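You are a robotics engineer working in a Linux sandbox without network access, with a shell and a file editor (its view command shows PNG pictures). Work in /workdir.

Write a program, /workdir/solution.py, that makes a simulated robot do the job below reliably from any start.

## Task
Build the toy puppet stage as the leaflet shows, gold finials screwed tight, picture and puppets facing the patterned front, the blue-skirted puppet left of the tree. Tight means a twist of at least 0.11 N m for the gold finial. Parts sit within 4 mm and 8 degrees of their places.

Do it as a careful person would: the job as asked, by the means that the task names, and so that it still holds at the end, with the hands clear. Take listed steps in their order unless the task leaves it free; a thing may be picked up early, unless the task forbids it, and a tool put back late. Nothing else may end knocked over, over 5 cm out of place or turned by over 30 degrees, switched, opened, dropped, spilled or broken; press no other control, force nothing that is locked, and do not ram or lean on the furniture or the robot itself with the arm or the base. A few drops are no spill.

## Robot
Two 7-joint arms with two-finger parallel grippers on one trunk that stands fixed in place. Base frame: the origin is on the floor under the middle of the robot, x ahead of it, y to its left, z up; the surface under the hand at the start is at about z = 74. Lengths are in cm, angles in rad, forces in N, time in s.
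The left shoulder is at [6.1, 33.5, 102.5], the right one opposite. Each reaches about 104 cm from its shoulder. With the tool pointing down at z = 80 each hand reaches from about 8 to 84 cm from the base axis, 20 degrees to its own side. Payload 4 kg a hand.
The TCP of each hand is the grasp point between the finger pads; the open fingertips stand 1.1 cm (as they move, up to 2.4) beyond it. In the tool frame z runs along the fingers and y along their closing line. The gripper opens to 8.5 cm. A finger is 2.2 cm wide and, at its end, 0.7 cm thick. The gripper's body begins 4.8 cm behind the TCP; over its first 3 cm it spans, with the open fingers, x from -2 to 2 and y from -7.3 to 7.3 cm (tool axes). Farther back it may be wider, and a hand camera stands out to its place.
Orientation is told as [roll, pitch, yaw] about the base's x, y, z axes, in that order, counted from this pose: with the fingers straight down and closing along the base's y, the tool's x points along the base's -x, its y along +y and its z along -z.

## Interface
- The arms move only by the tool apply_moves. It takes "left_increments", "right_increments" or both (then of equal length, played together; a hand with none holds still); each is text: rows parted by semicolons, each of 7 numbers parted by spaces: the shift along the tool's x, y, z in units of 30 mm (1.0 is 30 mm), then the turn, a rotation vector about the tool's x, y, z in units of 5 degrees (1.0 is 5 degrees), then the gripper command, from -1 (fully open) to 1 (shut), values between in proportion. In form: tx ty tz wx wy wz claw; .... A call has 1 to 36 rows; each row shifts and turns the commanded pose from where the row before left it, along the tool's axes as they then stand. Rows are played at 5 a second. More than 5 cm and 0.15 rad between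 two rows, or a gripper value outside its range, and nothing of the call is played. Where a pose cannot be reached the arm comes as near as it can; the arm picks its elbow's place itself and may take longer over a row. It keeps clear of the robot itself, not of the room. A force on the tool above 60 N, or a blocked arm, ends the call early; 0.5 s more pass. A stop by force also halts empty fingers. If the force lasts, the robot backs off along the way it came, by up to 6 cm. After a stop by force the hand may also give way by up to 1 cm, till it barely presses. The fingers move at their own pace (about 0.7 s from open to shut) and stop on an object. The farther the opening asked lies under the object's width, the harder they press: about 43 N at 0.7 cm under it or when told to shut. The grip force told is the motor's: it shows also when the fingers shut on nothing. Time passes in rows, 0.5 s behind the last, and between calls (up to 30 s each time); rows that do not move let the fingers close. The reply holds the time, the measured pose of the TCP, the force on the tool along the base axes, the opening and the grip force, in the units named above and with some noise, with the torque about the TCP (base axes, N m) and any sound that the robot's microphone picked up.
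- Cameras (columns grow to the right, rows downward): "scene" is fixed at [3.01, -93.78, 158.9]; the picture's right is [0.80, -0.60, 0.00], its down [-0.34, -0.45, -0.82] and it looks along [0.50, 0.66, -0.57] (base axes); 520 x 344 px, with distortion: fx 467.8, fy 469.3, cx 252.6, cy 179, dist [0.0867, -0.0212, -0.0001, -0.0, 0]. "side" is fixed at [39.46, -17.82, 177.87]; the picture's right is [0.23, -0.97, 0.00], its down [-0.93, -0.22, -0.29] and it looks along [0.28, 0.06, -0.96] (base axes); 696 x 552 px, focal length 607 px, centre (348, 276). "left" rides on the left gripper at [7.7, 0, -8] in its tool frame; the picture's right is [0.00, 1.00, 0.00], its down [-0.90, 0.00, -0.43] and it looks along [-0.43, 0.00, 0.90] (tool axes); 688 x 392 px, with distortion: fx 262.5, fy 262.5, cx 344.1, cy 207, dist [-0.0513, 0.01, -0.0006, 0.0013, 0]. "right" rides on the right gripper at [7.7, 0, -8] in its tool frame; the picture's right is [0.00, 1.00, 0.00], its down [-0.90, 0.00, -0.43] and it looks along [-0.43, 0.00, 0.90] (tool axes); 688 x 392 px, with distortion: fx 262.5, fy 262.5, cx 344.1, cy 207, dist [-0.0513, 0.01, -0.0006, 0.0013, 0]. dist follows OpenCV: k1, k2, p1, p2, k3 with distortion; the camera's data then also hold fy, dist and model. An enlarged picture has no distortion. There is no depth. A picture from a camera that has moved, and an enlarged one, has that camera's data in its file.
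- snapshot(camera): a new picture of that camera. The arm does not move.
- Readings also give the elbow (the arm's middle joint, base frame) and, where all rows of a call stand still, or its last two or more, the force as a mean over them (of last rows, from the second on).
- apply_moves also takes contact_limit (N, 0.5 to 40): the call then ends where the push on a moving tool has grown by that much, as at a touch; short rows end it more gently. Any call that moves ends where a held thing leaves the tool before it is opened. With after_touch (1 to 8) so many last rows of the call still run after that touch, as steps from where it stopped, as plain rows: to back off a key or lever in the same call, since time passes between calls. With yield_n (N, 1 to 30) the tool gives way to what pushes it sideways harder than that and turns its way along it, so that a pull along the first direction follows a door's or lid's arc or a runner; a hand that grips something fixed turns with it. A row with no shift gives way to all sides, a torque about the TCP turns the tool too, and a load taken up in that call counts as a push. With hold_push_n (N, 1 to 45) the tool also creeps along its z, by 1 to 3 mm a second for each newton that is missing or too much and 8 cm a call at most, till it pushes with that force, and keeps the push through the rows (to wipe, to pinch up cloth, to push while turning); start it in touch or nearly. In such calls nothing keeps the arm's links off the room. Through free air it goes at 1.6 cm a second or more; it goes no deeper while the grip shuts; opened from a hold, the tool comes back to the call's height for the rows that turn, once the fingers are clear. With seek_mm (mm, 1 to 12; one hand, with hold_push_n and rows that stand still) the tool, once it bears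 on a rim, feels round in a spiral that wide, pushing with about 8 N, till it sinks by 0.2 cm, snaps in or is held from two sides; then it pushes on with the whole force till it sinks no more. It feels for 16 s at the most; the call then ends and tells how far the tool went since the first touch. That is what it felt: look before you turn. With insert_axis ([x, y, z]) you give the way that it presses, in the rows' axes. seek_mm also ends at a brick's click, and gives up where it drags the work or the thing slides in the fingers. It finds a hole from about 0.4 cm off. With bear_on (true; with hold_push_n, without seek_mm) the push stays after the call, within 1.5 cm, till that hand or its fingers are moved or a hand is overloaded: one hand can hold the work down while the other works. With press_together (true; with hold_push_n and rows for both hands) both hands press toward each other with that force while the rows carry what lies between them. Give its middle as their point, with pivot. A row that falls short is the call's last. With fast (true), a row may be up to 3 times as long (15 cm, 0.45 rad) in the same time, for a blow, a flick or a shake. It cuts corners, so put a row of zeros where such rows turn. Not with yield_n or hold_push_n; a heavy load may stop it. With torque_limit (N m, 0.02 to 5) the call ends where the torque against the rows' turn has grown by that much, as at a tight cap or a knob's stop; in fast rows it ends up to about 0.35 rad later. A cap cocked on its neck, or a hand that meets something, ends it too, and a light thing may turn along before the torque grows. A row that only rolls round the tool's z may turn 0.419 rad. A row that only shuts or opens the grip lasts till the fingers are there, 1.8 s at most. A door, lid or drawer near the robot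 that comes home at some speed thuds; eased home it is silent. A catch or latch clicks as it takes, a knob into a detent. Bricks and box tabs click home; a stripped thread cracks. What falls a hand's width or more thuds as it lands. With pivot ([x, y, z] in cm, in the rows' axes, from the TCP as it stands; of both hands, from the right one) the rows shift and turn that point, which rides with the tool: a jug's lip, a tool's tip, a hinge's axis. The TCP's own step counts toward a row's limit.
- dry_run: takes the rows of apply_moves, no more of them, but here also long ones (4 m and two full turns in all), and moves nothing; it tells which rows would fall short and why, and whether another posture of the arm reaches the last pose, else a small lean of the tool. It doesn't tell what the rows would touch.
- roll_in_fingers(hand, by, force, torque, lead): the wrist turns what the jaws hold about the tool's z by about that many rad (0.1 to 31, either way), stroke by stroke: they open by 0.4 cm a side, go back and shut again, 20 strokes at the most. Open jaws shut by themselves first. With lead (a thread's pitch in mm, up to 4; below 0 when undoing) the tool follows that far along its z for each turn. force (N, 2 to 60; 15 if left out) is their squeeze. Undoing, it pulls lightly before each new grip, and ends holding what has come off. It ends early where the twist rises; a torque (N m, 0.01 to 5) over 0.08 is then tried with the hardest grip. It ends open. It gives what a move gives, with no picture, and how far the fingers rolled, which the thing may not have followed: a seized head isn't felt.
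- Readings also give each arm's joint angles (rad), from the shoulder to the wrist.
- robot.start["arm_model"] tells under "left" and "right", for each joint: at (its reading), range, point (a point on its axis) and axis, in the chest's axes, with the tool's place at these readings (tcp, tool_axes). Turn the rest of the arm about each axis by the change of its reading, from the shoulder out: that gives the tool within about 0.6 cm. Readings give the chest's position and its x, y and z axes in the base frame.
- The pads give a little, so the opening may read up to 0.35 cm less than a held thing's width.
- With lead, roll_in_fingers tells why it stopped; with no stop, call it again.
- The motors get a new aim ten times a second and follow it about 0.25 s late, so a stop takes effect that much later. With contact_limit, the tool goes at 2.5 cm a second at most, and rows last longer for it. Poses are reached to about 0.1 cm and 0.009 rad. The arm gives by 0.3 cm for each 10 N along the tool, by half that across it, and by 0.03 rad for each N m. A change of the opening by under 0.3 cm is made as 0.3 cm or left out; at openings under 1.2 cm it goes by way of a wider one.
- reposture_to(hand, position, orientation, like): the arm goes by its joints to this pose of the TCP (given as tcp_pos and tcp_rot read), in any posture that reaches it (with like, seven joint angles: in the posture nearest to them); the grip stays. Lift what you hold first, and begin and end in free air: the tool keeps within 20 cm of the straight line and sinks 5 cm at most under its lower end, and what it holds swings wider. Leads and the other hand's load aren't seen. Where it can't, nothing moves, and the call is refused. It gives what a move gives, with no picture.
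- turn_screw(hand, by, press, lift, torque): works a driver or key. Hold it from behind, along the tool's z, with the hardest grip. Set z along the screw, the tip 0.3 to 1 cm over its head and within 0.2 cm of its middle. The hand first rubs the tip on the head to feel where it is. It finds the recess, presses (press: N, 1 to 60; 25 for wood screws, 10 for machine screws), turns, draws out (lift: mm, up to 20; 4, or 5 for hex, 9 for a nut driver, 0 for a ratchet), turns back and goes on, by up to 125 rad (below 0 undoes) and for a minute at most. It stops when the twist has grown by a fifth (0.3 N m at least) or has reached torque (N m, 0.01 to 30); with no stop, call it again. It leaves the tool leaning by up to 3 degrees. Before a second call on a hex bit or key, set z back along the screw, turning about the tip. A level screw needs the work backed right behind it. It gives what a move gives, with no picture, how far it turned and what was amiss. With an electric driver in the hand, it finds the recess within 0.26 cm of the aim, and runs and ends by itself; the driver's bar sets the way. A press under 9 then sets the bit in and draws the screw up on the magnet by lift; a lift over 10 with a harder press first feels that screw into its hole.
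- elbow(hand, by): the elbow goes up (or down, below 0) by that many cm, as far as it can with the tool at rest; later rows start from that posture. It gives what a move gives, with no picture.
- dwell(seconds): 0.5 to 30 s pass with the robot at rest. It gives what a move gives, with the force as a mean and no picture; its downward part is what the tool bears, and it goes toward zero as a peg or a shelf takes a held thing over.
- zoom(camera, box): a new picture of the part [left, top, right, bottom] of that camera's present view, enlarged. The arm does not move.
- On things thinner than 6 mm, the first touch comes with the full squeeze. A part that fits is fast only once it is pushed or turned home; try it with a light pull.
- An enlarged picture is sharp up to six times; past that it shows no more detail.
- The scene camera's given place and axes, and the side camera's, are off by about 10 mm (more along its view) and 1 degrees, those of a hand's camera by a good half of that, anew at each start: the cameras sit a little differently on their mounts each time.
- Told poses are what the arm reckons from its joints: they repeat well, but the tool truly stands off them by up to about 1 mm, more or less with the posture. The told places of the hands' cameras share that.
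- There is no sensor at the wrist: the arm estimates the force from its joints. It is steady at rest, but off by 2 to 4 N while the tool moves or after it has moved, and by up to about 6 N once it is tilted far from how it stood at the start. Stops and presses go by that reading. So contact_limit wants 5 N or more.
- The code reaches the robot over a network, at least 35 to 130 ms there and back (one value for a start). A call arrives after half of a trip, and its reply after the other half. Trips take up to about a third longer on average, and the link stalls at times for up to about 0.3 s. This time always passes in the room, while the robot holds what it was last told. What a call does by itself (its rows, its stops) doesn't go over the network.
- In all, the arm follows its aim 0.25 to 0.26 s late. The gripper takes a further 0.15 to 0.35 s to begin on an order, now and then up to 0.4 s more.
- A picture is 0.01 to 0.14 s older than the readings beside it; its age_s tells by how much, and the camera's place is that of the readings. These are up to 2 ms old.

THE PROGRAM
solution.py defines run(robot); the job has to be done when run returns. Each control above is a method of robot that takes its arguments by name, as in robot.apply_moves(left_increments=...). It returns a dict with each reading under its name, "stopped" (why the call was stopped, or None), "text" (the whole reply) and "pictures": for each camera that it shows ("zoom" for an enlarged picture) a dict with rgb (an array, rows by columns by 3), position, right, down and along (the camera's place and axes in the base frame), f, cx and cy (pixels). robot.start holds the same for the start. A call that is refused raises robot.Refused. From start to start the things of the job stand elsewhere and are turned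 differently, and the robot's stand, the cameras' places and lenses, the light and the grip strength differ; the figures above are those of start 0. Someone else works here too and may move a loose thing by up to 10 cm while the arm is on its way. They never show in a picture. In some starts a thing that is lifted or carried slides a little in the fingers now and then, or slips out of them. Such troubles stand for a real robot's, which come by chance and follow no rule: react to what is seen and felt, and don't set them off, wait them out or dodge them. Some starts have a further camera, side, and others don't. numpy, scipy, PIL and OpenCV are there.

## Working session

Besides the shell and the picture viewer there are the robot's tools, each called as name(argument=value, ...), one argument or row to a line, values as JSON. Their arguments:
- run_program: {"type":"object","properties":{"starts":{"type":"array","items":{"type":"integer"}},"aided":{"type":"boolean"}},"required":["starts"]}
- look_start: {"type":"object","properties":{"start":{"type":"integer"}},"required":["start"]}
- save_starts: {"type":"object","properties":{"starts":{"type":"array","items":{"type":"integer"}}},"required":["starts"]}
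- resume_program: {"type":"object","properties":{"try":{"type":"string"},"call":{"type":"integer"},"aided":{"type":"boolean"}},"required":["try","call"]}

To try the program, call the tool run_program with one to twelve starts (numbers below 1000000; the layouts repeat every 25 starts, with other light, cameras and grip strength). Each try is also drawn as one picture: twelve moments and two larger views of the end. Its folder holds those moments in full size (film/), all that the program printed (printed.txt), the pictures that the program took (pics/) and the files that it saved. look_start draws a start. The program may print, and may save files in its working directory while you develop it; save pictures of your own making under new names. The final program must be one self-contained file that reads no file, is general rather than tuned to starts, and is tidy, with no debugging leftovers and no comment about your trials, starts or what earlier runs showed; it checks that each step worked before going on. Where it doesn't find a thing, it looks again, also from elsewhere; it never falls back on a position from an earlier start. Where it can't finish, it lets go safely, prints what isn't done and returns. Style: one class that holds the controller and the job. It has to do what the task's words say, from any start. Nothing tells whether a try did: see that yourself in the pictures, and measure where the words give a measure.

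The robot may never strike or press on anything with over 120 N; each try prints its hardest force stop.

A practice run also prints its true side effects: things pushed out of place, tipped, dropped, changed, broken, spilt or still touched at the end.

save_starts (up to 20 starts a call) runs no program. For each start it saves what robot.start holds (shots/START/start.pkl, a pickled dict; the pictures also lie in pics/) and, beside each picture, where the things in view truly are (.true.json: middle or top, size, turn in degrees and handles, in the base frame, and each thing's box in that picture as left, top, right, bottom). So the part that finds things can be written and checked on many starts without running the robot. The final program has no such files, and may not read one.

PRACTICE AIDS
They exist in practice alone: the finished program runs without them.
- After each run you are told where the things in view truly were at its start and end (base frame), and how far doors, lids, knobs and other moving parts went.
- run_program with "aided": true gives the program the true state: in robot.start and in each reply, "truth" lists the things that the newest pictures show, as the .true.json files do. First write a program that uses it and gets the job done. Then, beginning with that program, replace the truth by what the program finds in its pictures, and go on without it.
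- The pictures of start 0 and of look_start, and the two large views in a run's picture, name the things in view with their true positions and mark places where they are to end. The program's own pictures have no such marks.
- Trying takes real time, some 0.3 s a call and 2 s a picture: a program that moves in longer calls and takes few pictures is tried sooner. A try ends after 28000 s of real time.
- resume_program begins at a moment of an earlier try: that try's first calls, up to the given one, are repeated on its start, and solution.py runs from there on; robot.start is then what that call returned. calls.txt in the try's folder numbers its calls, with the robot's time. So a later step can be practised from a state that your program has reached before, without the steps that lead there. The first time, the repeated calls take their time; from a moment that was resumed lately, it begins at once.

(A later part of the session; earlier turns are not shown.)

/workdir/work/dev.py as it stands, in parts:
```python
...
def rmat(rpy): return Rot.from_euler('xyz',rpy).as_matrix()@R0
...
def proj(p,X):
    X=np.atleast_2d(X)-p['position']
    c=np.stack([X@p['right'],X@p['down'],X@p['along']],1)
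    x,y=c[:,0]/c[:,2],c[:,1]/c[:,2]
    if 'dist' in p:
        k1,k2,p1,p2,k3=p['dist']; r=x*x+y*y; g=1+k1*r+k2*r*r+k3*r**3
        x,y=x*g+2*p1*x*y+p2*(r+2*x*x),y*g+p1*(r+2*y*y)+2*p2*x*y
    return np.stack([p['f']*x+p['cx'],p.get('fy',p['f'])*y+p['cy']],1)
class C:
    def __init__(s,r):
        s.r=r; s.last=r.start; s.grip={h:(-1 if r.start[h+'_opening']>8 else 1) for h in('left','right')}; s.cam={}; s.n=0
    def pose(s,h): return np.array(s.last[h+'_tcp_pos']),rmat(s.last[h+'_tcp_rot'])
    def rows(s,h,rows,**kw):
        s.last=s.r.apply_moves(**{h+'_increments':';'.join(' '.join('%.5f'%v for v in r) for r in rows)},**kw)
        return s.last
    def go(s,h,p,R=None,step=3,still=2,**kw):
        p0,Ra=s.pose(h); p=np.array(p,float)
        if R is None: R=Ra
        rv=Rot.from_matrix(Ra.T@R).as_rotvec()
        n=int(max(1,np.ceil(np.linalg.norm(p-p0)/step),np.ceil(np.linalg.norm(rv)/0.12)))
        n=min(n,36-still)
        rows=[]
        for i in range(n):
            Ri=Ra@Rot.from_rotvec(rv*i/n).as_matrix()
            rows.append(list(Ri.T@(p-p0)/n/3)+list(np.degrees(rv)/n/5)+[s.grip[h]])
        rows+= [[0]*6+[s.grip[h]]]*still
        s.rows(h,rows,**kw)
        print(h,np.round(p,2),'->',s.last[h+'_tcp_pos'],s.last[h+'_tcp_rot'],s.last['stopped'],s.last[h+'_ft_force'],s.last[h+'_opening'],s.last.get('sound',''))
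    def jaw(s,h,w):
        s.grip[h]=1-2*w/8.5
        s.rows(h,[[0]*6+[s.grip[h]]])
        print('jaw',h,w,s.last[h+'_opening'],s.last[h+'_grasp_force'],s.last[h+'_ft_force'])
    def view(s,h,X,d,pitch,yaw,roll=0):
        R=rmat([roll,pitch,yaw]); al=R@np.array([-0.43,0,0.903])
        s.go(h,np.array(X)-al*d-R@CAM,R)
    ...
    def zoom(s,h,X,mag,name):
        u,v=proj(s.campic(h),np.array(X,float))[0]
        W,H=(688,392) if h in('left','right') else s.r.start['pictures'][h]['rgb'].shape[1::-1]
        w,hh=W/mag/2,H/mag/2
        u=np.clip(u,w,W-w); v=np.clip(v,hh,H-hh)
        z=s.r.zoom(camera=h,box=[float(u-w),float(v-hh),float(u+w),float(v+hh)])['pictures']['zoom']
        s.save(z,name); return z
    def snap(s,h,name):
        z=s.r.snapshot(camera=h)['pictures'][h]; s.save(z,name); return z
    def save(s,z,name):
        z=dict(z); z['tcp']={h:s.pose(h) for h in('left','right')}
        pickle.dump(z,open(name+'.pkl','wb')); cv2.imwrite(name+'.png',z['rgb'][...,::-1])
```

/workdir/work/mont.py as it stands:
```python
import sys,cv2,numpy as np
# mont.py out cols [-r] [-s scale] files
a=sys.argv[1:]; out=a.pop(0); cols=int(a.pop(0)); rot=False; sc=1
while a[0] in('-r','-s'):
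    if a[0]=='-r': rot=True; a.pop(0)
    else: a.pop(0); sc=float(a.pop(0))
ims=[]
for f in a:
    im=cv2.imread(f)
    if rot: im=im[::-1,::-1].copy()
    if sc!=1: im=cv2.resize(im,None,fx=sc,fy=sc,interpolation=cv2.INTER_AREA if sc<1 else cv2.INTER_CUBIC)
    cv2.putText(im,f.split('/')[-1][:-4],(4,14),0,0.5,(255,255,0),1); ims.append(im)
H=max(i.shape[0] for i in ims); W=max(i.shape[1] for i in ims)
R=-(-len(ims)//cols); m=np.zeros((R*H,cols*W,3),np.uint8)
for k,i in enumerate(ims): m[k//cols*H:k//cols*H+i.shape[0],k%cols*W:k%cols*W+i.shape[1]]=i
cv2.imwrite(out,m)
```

View /workdir/work/m.png

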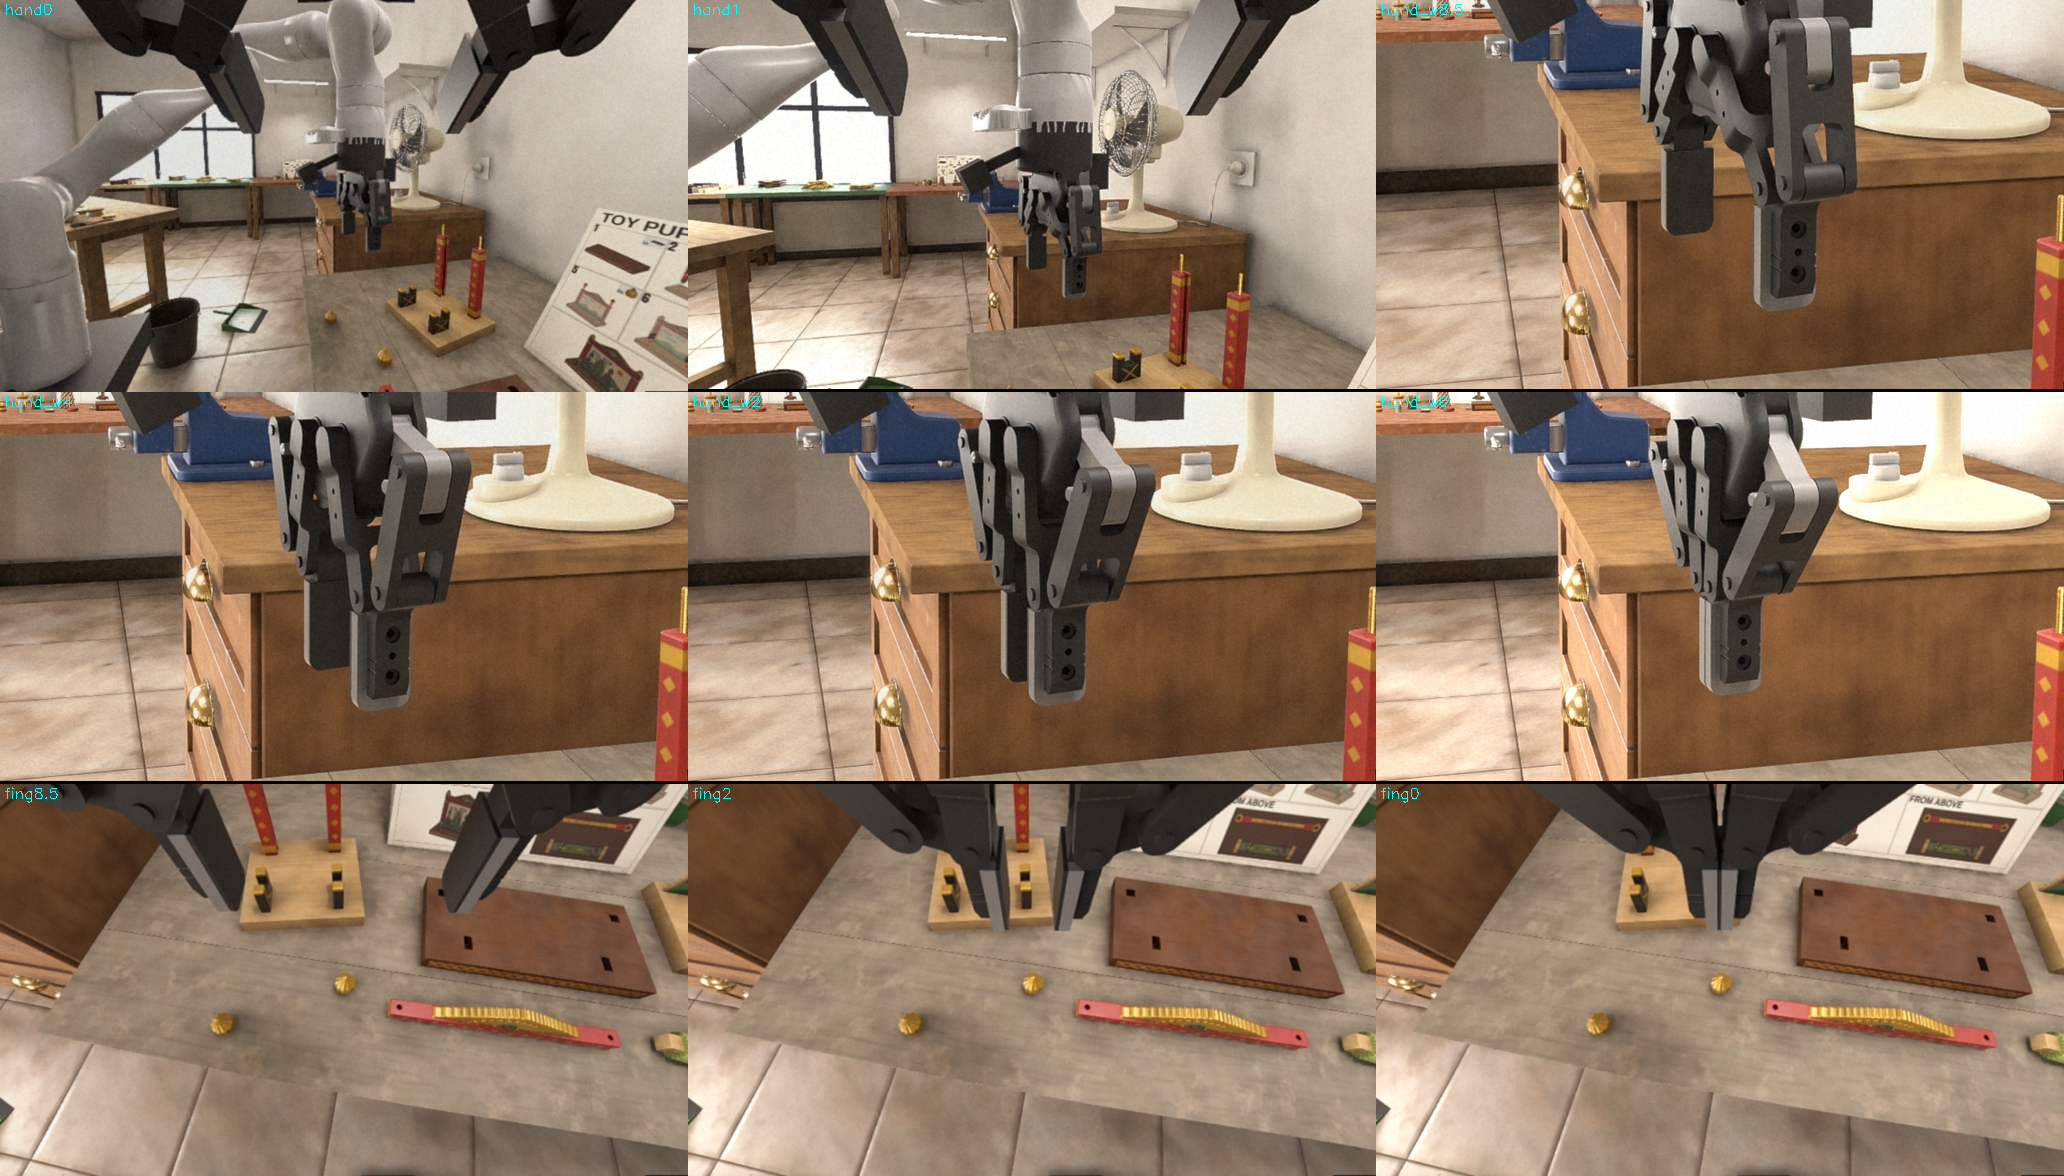

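```bash
cd /workdir; cat > work/cal0.py <<'E'
import sys,pickle,glob,numpy as np,cv2
sys.path.insert(0,'work')
from dev import *
from scipy.optimize import least_squares
from scipy.ndimage import map_coordinates
run=sys.argv[1] if len(sys.argv)>1 else 'runs/005_start0'
views=[]
for k in range(12):
    p=pickle.load(open(f'{run}/cal{k}_1.pkl','rb')); p['hand']=0 if k<7 else 1; p['k']=k
    p['L']=np.log(cv2.GaussianBlur(p['rgb'].astype(np.float32),(0,0),0.6)+8)
    views.append(p)
def corr(p,d):
    R=np.stack([p['right'],p['down'],p['along']],1); U,_,V=np.linalg.svd(R); R=U@V
    q=dict(p); q['position']=p['position']+R@d[:3]; R=R@Rot.from_rotvec(d[3:6]).as_matrix()
    q['right'],q['down'],q['along']=R.T; return q
def segs(g):
    pa,pb,pw,ta,tb,tl,tw=g; S=[]
    def rect(a,b,ha,hb):
        c=np.array([[a-ha,b-hb,0],[a+ha,b-hb,0],[a+ha,b+hb,0],[a-ha,b+hb,0]])
        return [(c[i],c[(i+1)%4]) for i in range(4)]
    for s in(1,-1): S+=rect(pa,s*pb,pw/2,pw/2)+rect(ta,s*tb,tl/2,tw/2)
    S+=rect(0,0,7,14.8)
    return np.array(S)
def world(x,P): return P@Rot.from_rotvec([0,0,x[3]]).as_matrix().T+x[:3]
x=np.r_[67.5,-11,76.4,np.radians(-9),np.zeros(12),4.25,12.5,1.3,-3.8,9.25,2.05,1.06,0,0,0]
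def cam(p,x):
    q=corr(p,x[4+6*p['hand']:10+6*p['hand']]); q['f']=p['f']*(1+x[23]); q['cx']=p['cx']+x[24]; q['cy']=p['cy']+x[25]; return q
def measure(x,r):
    M=[]; S=segs(x[16:23])
    for vi,p in enumerate(views):
        q=cam(p,x)
        for si,(A,B) in enumerate(S):
            n=5 if si<16 else 14
            t=np.linspace(.22,.78,n) if si<16 else np.linspace(.05,.95,n)
            P=A+t[:,None]*(B-A); uv=proj(q,world(x,P)); d=proj(q,world(x,P+(B-A)*.01))-uv; d/=np.linalg.norm(d,axis=1)[:,None]
            nr=np.c_[d[:,1],-d[:,0]]; s=np.arange(-r,r+.01,.5)
            for j in range(n):
                pts=uv[j]+s[:,None]*nr[j]
                if (pts<2).any() or (pts[:,0]>685).any() or (pts[:,1]>386).any(): continue
                pr=np.stack([map_coordinates(p['L'][...,c],[pts[:,1],pts[:,0]],order=1) for c in range(3)],1)
                pr=np.exp(pr)
                g=np.linalg.norm(pr[2:]-pr[:-2],axis=1); i=g.argmax()
                if i==0 or i==len(g)-1 or g[i]<8: continue
                o=s[1+i]+.5*.5*(g[i-1]-g[i+1])/(g[i-1]-2*g[i]+g[i+1])
                M.append((vi,si,t[j],*(uv[j]+o*nr[j]),*nr[j]))
    return np.array(M)
def res(x,M):
    S=segs(x[16:23]); out=np.zeros(len(M))
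    for vi,p in enumerate(views):
        m=M[:,0]==vi; si=M[m,1].astype(int); P=S[si,0]+M[m,2:3]*(S[si,1]-S[si,0])
        out[m]=((proj(cam(p,x),world(x,P))-M[m,3:5])*M[m,5:7]).sum(1)
    return out
for r,free in((18,16),(12,16),(8,16),(5,23),(3,23),(3,23),(3,26)):
    M=measure(x,r)
    f=least_squares(lambda y:res(np.r_[y,x[free:]],M),x[:free],loss='cauchy',f_scale=r/5,x_scale='jac'); x=np.r_[f.x,x[free:]]
    e=res(x,M); print(r,len(M),np.median(abs(e)).round(3),x[:4].round(3),'\n  R',x[4:7].round(3),np.degrees(x[7:10]).round(2),'L',x[10:13].round(3),np.degrees(x[13:16]).round(2),x[16:].round(4))
    if free==23: x23=x.copy()
x=x23; M=measure(x,3)
for vi,p in enumerate(views):
    m=M[M[:,0]==vi]
    f=least_squares(lambda y:res(np.r_[x[:4]+y,x[4:]],m),np.zeros(4),loss='cauchy',f_scale=.4)
    print(vi,len(m),'floor offset mm',(f.x[:3]*10).round(2),'deg',np.degrees(f.x[3]).round(2),np.median(abs(f.fun)).round(2))
np.save('work/cal_start0.npy',x)
E
python3 work/cal0.py
```

```text
18 1275 0.6 [ 67.504 -11.07   76.4    -0.162] 
  R [ 0.148 -0.096 -0.992] [-0.05  0.46  0.08] L [-0.069  0.014  0.491] [ 0.12  0.05 -0.5 ] [ 4.25 12.5   1.3  -3.8   9.25  2.05  1.06  0.    0.    0.  ]
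12 1417 0.449 [ 67.517 -11.087  76.391  -0.16 ] 
  R [ 0.23  -0.137 -1.036] [-0.09  0.36 -0.15] L [-0.087  0.002  0.5  ] [ 0.11  0.08 -0.65] [ 4.25 12.5   1.3  -3.8   9.25  2.05  1.06  0.    0.    0.  ]
8 1421 0.445 [ 67.521 -11.085  76.392  -0.16 ] 
  R [ 0.26  -0.134 -1.044] [-0.09  0.31 -0.14] L [-0.066 -0.014  0.494] [ 0.08  0.04 -0.63] [ 4.25 12.5   1.3  -3.8   9.25  2.05  1.06  0.    0.    0.  ]
5 1416 0.352 [ 67.537 -11.087  76.389  -0.16 ] 
  R [ 0.281 -0.119 -1.026] [-0.05  0.29 -0.14] L [-0.074 -0.018  0.51 ] [ 0.08  0.05 -0.62] [ 4.2044 12.5149  1.2953 -3.7993  9.2094  2.0772  1.0994  0.      0.
  0.    ]
3 1426 0.334 [ 67.534 -11.089  76.395  -0.159] 
  R [ 0.26  -0.121 -1.03 ] [-0.06  0.33 -0.18] L [-0.088 -0.019  0.509] [ 0.07  0.07 -0.65] [ 4.2059 12.5157  1.2956 -3.7979  9.2076  2.0783  1.1009  0.      0.
  0.    ]
3 1424 0.332 [ 67.535 -11.089  76.395  -0.159] 
  R [ 0.264 -0.125 -1.032] [-0.07  0.32 -0.18] L [-0.091 -0.019  0.509] [ 0.07  0.08 -0.64] [ 4.2053 12.5167  1.2959 -3.7988  9.2085  2.0781  1.1002  0.      0.
  0.    ]
3 1425 0.325 [ 67.538 -11.087  76.393  -0.16 ] 
  R [ 0.279 -0.184 -0.965] [ 0.17  0.26 -0.13] L [-0.081 -0.035  0.575] [ 0.4   0.03 -0.6 ] [ 4.20470e+00  1.25156e+01  1.29530e+00 -3.79890e+00  9.21000e+00
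  2.07690e+00  1.10090e+00 -2.10000e-03 -3.13700e-01 -3.26660e+00]
0 130 floor offset mm [-0.32 -0.17  0.02] deg -0.02 0.1
1 136 floor offset mm [ 0.19 -0.15  0.06] deg 0.01 0.11
2 116 floor offset mm [ 0.04 -0.15  0.06] deg -0.0 0.15
3 68 floor offset mm [-0.18 -0.46  0.02] deg -0.0 0.11
4 63 floor offset mm [ 0.19 -0.2   0.04] deg -0.01 0.14
5 133 floor offset mm [ 0.06 -0.1  -0.06] deg -0.03 0.18
6 129 floor offset mm [ 0.15 -0.46 -0.17] deg -0.05 0.16
7 135 floor offset mm [-0.21  0.24  0.08] deg 0.03 0.12
8 136 floor offset mm [-0.15  0.08 -0.07] deg 0.1 0.18
9 123 floor offset mm [-0.03  0.16  0.2 ] deg 0.05 0.15
10 132 floor offset mm [ 0.1   0.37 -0.01] deg -0.02 0.18
11 124 floor offset mm [ 0.07  0.36 -0.37] deg 0.01 0.18
```

```bash
cd /workdir; cat >> work/dev.py <<'E'

X0=np.load('/workdir/work/cal_start0.npy'); DELTA={'right':X0[4:10],'left':X0[10:16]}
def corr(p,h):
    d=DELTA[h]
    R=np.stack([p['right'],p['down'],p['along']],1); U,_,V=np.linalg.svd(R); R=U@V
    q=dict(p); q['position']=p['position']+R@d[:3]; R=R@Rot.from_rotvec(d[3:6]).as_matrix()
    q['right'],q['down'],q['along']=R.T; return q
def rect(p,h,O,U,V,ur,vr,ppc=60,grid=1):
    q=corr(p,h); u=np.arange(ur[0],ur[1],1/ppc); v=np.arange(vr[1],vr[0],-1/ppc)
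    uu,vv=np.meshgrid(u,v); P=np.array(O)+uu.reshape(-1,1)*np.array(U)+vv.reshape(-1,1)*np.array(V)
    m=proj(q,P).reshape(len(v),len(u),2).astype(np.float32)
    im=cv2.remap(p['rgb'],m[...,0],m[...,1],cv2.INTER_CUBIC)[...,::-1].copy(); o=im.copy()
    for a in np.arange(np.ceil(ur[0]/grid)*grid,ur[1],grid):
        x=int(round((a-ur[0])*ppc)); cv2.line(o,(x,0),(x,len(v)),(255,255,0),1); cv2.putText(im,'%g'%a,(x+2,len(v)-4),0,.4,(255,255,0),1)
    for a in np.arange(np.ceil(vr[0]/grid)*grid,vr[1],grid):
        y=int(round((vr[1]-a)*ppc)); cv2.line(o,(0,y),(len(u),y),(255,255,0),1); cv2.putText(im,'%g'%a,(2,y-2),0,.4,(255,255,0),1)
    return cv2.addWeighted(im,.7,o,.3,0)
def truth(r,name): return [t for t in r['truth'] if name in t['name']]
def sh(s,h,d,step=1.0,still=1,**kw):
    p,R=s.pose(h); d=np.array(d,float); n=int(min(34,max(1,np.ceil(np.linalg.norm(d)/step))))
    s.rows(h,[list(R.T@d/n/3)+[0,0,0,s.grip[h]]]*n+[[0]*6+[s.grip[h]]]*still,**kw)
    print(' sh',h,d,'->',s.last[h+'_tcp_pos'],s.last[h+'_tcp_rot'],s.last['stopped'],s.last[h+'_ft_force'],s.last[h+'_opening'],[l for l in s.last['text'].split('\n') if not l.startswith(('left_','right_','chest','time','left j','right j'))])
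C.sh=sh
def fine(s,h,p,R=None,tol=.04):
    for i in range(6):
        if np.linalg.norm(s.pose(h)[0]-p)<tol: break
        s.go(h,p,R,still=1)
C.fine=fine
E
cat > solution.py <<'E'
import sys,os,time; sys.path.insert(0,'/workdir/work')
from dev import *
def run(robot):
    c=C(robot)
    c.go('right',[45,-30,105],rmat([0,0,0]))
    c.jaw('left',2)
    c.go('left',[52,20,98],rmat([0,0,0]))
    c.view('right',[52,20,106],42,-1.14,np.pi/2); print(c.last['right_joint angles']); c.zoom('right',[52,20,107],1.5,'handside')
    c.go('left',[52,20,98],rmat([0,0,np.pi/2])); c.zoom('right',[52,20,107],1.5,'handfront')
    c.jaw('left',8.5); c.zoom('right',[52,20,107],1.5,'handfront_open')
    c.jaw('left',4.5)
    # post
    R=rmat([0,-0.7,np.radians(4)]); P=np.array([82.7,16.4,86.]); ax=R[:,2]
    c.go('left',P-ax*9,R); c.go('left',P,R,step=1.5); c.fine('left',P,R); c.snap('left','post_pre'); c.jaw('left',0); c.snap('left','post_grip')
    c.sh('left',[0,0,3],step=.5); c.sh('left',[0,0,12],step=2)
    Q=np.array([62,18,102.]); R=rmat([0,-0.7,0]); c.go('left',Q,R); c.snap('left','post_own'); c.zoom('left',Q+[0,0,-10.5],4,'post_own_tip')
    c.view('right',Q+[0,0,-2],32,-1.14,np.pi/2); c.zoom('right',Q+[0,0,-2],1.5,'post_side'); c.zoom('right',Q+[0,0,-10.5],6,'post_side_tip'); c.zoom('right',Q+[0,0,6],6,'post_side_top')
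    c.view('right',Q+[0,0,-10.5],22,-1.14,np.pi/2);c.zoom('right',Q+[0,0,-10.5],6,'post_side_tip2')
    c.view('right',Q+[0,0,6],22,-0.6,np.pi/2);c.zoom('right',Q+[0,0,6],6,'post_top2')
    print(truth(c.last if 'truth' in c.last else robot.start,'post'))
E
```

```text
(no output)
```

run_program(
  starts=[0],
  aided=true,
)

```text
start 0: the program ran to its end; ended at 40 s after 34 calls; force stops 0; side effects: stage post1 is still touched; picture: runs/006_start0/film.png
truly, at the start (base frame, cm): stage floor middle [67.5, -11.0, 75.2], turned -99.0 degrees; grooved stage post middle [82.1, 26.4, 84.2], turned -86.0 degrees; black trestle middle [72.1, 25.8, 77.4], turned -86.0 degrees; grooved stage post middle [82.7, 16.4, 84.2], turned 94.0 degrees; black trestle middle [72.7, 15.8, 77.4], turned -86.0 degrees; painted backdrop middle [73.1, -47.1, 81.8], turned -101.0 degrees; carved gable middle [54.9, -4.1, 76.7], turned -99.0 degrees; green banana trunk middle [49.6, -32.6, 75.4], turned -107.0 degrees; blue-skirted little puppet middle [61.1, -52.9, 79.7], turned -101.0 degrees; leaf-shaped tree middle [64.4, -36.2, 80.0], turned -101.0 degrees; red-faced little puppet middle [62.6, -44.5, 79.7], turned -101.0 degrees; gold finial middle [54.9, 29.1, 75.5], turned -133.0 degrees; gold finial middle [60.1, 14.7, 75.5], turned -102.0 degrees
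truly, at the end (base frame, cm): stage floor middle [67.5, -11.0, 75.2], turned -99.0 degrees; grooved stage post middle [82.1, 26.4, 84.2], turned -86.0 degrees; black trestle middle [72.1, 25.8, 77.4], turned -86.0 degrees; grooved stage post middle [62.1, 18.2, 100.3], turned 90.0 degrees; black trestle middle [72.7, 15.8, 77.4], turned -86.0 degrees; painted backdrop middle [73.1, -47.1, 81.8], turned -101.0 degrees; carved gable middle [54.9, -4.1, 76.7], turned -99.0 degrees; green banana trunk middle [49.6, -32.6, 75.4], turned -107.0 degrees; blue-skirted little puppet middle [61.1, -52.9, 79.7], turned -101.0 degrees; leaf-shaped tree middle [64.4, -36.2, 80.0], turned -101.0 degrees; red-faced little puppet middle [62.6, -44.5, 79.7], turned -101.0 degrees; gold finial middle [54.9, 29.1, 75.5], turned -133.0 degrees; gold finial middle [60.1, 14.7, 75.5], turned -102.0 degrees; post holder middle [76.9, 21.1, 75.1], turned -86.0 degrees
right [ 45. -30. 105.] -> [45.02, -29.98, 104.98] [0.002, -0.002, -0.002] None [-0.2, -0.5, 0.4] 8.53 
jaw left 2 2.0 0.0 [1.1, -0.7, -0.4]
left [52. 20. 98.] -> [52.06, 20.05, 98.08] [0.0, 0.002, -0.002] None [-0.4, -0.6, 1.4] 2.0 
right [ 52.   -11.52 109.08] -> [50.86, -13.85, 108.52] [0.21, -1.004, 1.201] None [-3.6, -3.0, 1.4] 8.53 
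[-0.166, 1.789, -3.063, 1.752, 1.566, 2.047, 3.056]
left [52. 20. 98.] -> [52.03, 20.04, 98.03] [0.0, 0.0, 1.569] None [0.1, 0.1, -0.2] 2.0 
jaw left 8.5 8.53 0.0 [0.0, 0.3, 0.0]
jaw left 4.5 4.52 0.1 [-0.1, 0.4, -0.1]
left [76.92 16.   92.88] -> [76.93, 16.05, 93.0] [0.0, -0.703, 0.077] None [-0.9, 0.0, -0.4] 4.52 
left [82.7 16.4 86. ] -> [82.77, 16.43, 85.98] [0.0, -0.701, 0.07] None [1.1, 0.7, -0.6] 4.52 
left [82.7 16.4 86. ] -> [82.67, 16.37, 85.97] [0.002, -0.702, 0.068] None [1.7, 0.7, -0.1] 4.52 
left [82.7 16.4 86. ] -> [82.75, 16.42, 85.98] [0.0, -0.702, 0.068] None [1.3, 0.1, -0.7] 4.52 
left [82.7 16.4 86. ] -> [82.69, 16.34, 86.09] [0.0, -0.702, 0.068] None [2.8, 0.3, -1.7] 4.52 
left [82.7 16.4 86. ] -> [82.65, 16.44, 85.93] [-0.007, -0.697, 0.074] None [1.2, -2.1, 0.4] 4.52 
left [82.7 16.4 86. ] -> [82.74, 16.38, 86.04] [0.0, -0.702, 0.068] None [2.1, -0.3, -0.1] 4.52 
left [82.7 16.4 86. ] -> [82.68, 16.38, 85.95] [0.009, -0.695, 0.072] None [1.2, -0.5, -1.3] 4.52 
jaw left 0 2.0 43.7 [1.9, -0.8, -1.4]
 sh left [0. 0. 3.] -> [82.67, 16.42, 88.95] [0.009, -0.696, 0.073] None [0.5, -0.6, -2.0] 2.0 []
 sh left [ 0.  0. 12.] -> [82.71, 16.43, 100.89] [0.009, -0.695, 0.073] None [1.8, 0.3, 0.1] 2.0 []
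left [ 62.  18. 102.] -> [62.02, 18.11, 102.02] [-0.004, -0.704, -0.003] None [0.7, -0.6, -0.3] 2.0 
right [ 62.    -3.52 103.22] -> [50.91, -13.61, 108.47] [0.206, -1.003, 1.203] None [-3.6, -3.4, 1.5] 8.53 
right [62.    6.48 94.86] -> [51.01, -13.29, 108.25] [0.208, -1.002, 1.203] None [-3.7, -3.3, 1.3] 8.53 
right [ 62.     9.85 116.8 ] -> [51.03, -12.88, 108.41] [0.206, -1.002, 1.203] None [-3.4, -2.9, 1.5] 8.53 
[{'name': 'grooved stage post', 'centre': [82.1, 26.4, 84.2], 'size': [2.0, 2.0, 19.5], 'yaw': -86.0, 'tilt': 0, 'foot_top_z': [74.5, 94.0]}, {'name': 'grooved stage post', 'centre': [62.1, 18.2, 100.3], 'size': [2.0, 2.0, 19.5], 'yaw': 90.0, 'tilt': 0, 'foot_top_z': [90.5, 110.1]}, {'name': 'post holder', 'centre': [76.9, 21.1, 75.1], 'size': [17.0, 16.0, 2.2], 'yaw': -86.0, 'tilt': 0, 'foot_top_z': [74.0, 76.2]}]
```

```bash
cd /workdir; cat runs/006_start0/printed.txt | cut -c1-250; cd runs/006_start0;  python3 ../../work/mont.py /workdir/work/m.png 3 -r handside.png handfront.png handfront_open.png post_pre.png post_grip.png post_own.png post_own_tip.png post_side.png post_side_tip.png post_side_top.png post_side_tip2.png post_top2.png
```

```text
right [ 45. -30. 105.] -> [45.02, -29.98, 104.98] [0.002, -0.002, -0.002] None [-0.2, -0.5, 0.4] 8.53 
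jaw left 2 2.0 0.0 [1.1, -0.7, -0.4]
left [52. 20. 98.] -> [52.06, 20.05, 98.08] [0.0, 0.002, -0.002] None [-0.4, -0.6, 1.4] 2.0 
right [ 52.   -11.52 109.08] -> [50.86, -13.85, 108.52] [0.21, -1.004, 1.201] None [-3.6, -3.0, 1.4] 8.53 
[-0.166, 1.789, -3.063, 1.752, 1.566, 2.047, 3.056]
left [52. 20. 98.] -> [52.03, 20.04, 98.03] [0.0, 0.0, 1.569] None [0.1, 0.1, -0.2] 2.0 
jaw left 8.5 8.53 0.0 [0.0, 0.3, 0.0]
jaw left 4.5 4.52 0.1 [-0.1, 0.4, -0.1]
left [76.92 16.   92.88] -> [76.93, 16.05, 93.0] [0.0, -0.703, 0.077] None [-0.9, 0.0, -0.4] 4.52 
left [82.7 16.4 86. ] -> [82.77, 16.43, 85.98] [0.0, -0.701, 0.07] None [1.1, 0.7, -0.6] 4.52 
left [82.7 16.4 86. ] -> [82.67, 16.37, 85.97] [0.002, -0.702, 0.068] None [1.7, 0.7, -0.1] 4.52 
left [82.7 16.4 86. ] -> [82.75, 16.42, 85.98] [0.0, -0.702, 0.068] None [1.3, 0.1, -0.7] 4.52 
left [82.7 16.4 86. ] -> [82.69, 16.34, 86.09] [0.0, -0.702, 0.068] None [2.8, 0.3, -1.7] 4.52 
left [82.7 16.4 86. ] -> [82.65, 16.44, 85.93] [-0.007, -0.697, 0.074] None [1.2, -2.1, 0.4] 4.52 
left [82.7 16.4 86. ] -> [82.74, 16.38, 86.04] [0.0, -0.702, 0.068] None [2.1, -0.3, -0.1] 4.52 
left [82.7 16.4 86. ] -> [82.68, 16.38, 85.95] [0.009, -0.695, 0.072] None [1.2, -0.5, -1.3] 4.52 
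jaw left 0 2.0 43.7 [1.9, -0.8, -1.4]
 sh left [0. 0. 3.] -> [82.67, 16.42, 88.95] [0.009, -0.696, 0.073] None [0.5, -0.6, -2.0] 2.0 []
 sh left [ 0.  0. 12.] -> [82.71, 16.43, 100.89] [0.009, -0.695, 0.073] None [1.8, 0.3, 0.1] 2.0 []
left [ 62.  18. 102.] -> [62.02, 18.11, 102.02] [-0.004, -0.704, -0.003] None [0.7, -0.6, -0.3] 2.0 
right [ 62.    -3.52 103.22] -> [50.91, -13.61, 108.47] [0.206, -1.003, 1.203] None [-3.6, -3.4, 1.5] 8.53 
right [62.    6.48 94.86] -> [51.01, -13.29, 108.25] [0.208, -1.002, 1.203] None [-3.7, -3.3, 1.3] 8.53 
right [ 62.     9.85 116.8 ] -> [51.03, -12.88, 108.41] [0.206, -1.002, 1.203] None [-3.4, -2.9, 1.5] 8.53 
[{'name': 'grooved stage post', 'centre': [82.1, 26.4, 84.2], 'size': [2.0, 2.0, 19.5], 'yaw': -86.0, 'tilt': 0, 'foot_top_z': [74.5, 94.0]}, {'name': 'grooved stage post', 'centre': [62.1, 18.2, 100.3], 'size': [2.0, 2.0, 19.5], 'yaw': 90.0, 'tilt':
```

View /workdir/work/m.png

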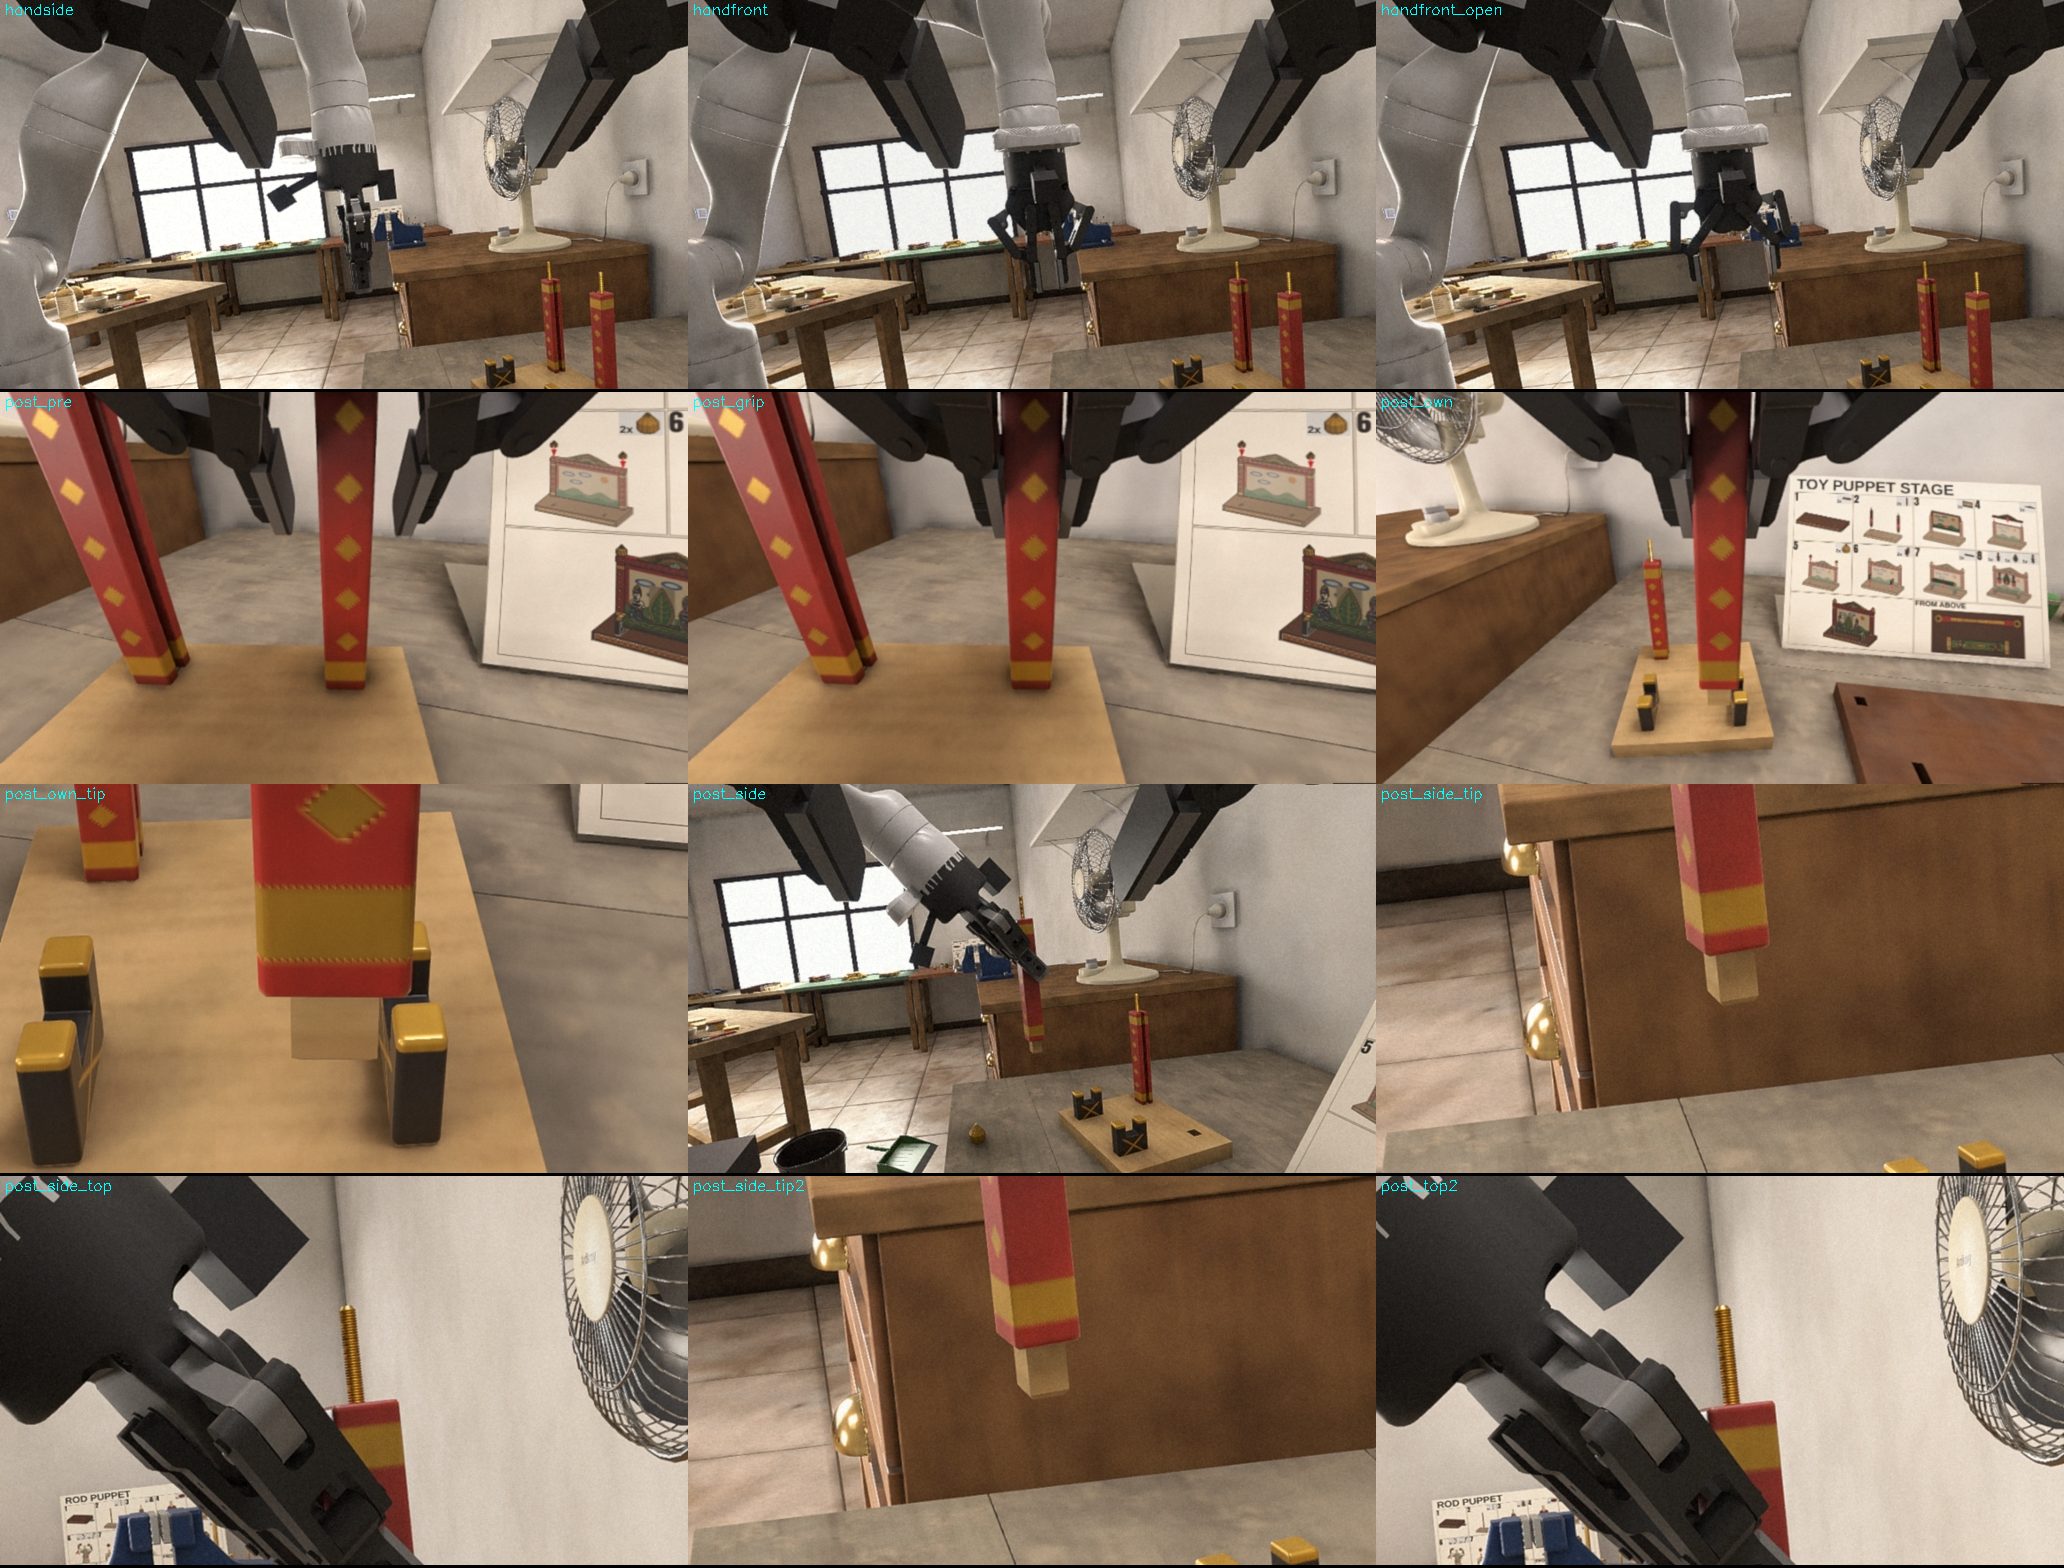

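```bash
cd /workdir; cat > work/t.py <<'E'
import sys; sys.path.insert(0,'work')
from dev import *
L=lambda n:pickle.load(open('runs/006_start0/'+n+'.pkl','rb'))
p=L('handside'); P,R=p['tcp']['left']
a=rect(p,'right',P,R[:,0],-R[:,2],(-9,13),(-4,24),30,2)
p=L('handfront'); P,R=p['tcp']['left']
b=rect(p,'right',P,R[:,1],-R[:,2],(-9,9),(-4,24),30,2)
p=L('handfront_open'); P,R=p['tcp']['left']
c=rect(p,'right',P,R[:,1],-R[:,2],(-9,9),(-4,24),30,2)
cv2.imwrite('work/m.png',np.hstack([a,b,c]))
p=L('post_own_tip'); P,R=p['tcp']['left']
a=rect(p,'left',P+[-.6,0,0],[0,1,0],[0,0,1],(-2,2),(-13,-7),130,.5)
a2=rect(p,'left',P+[-1,0,0],[0,1,0],[0,0,1],(-2,2),(-13,-7),130,.5)
p=L('post_side_top'); P,R=p['tcp']['left']
b=rect(p,'right',P,[1,0,0],[0,0,1],(-2,2),(3,9),130,.5)
cv2.imwrite('work/m2.png',np.hstack([a,a2,b]))
E
python3 work/t.py
```

```text
(no output)
```

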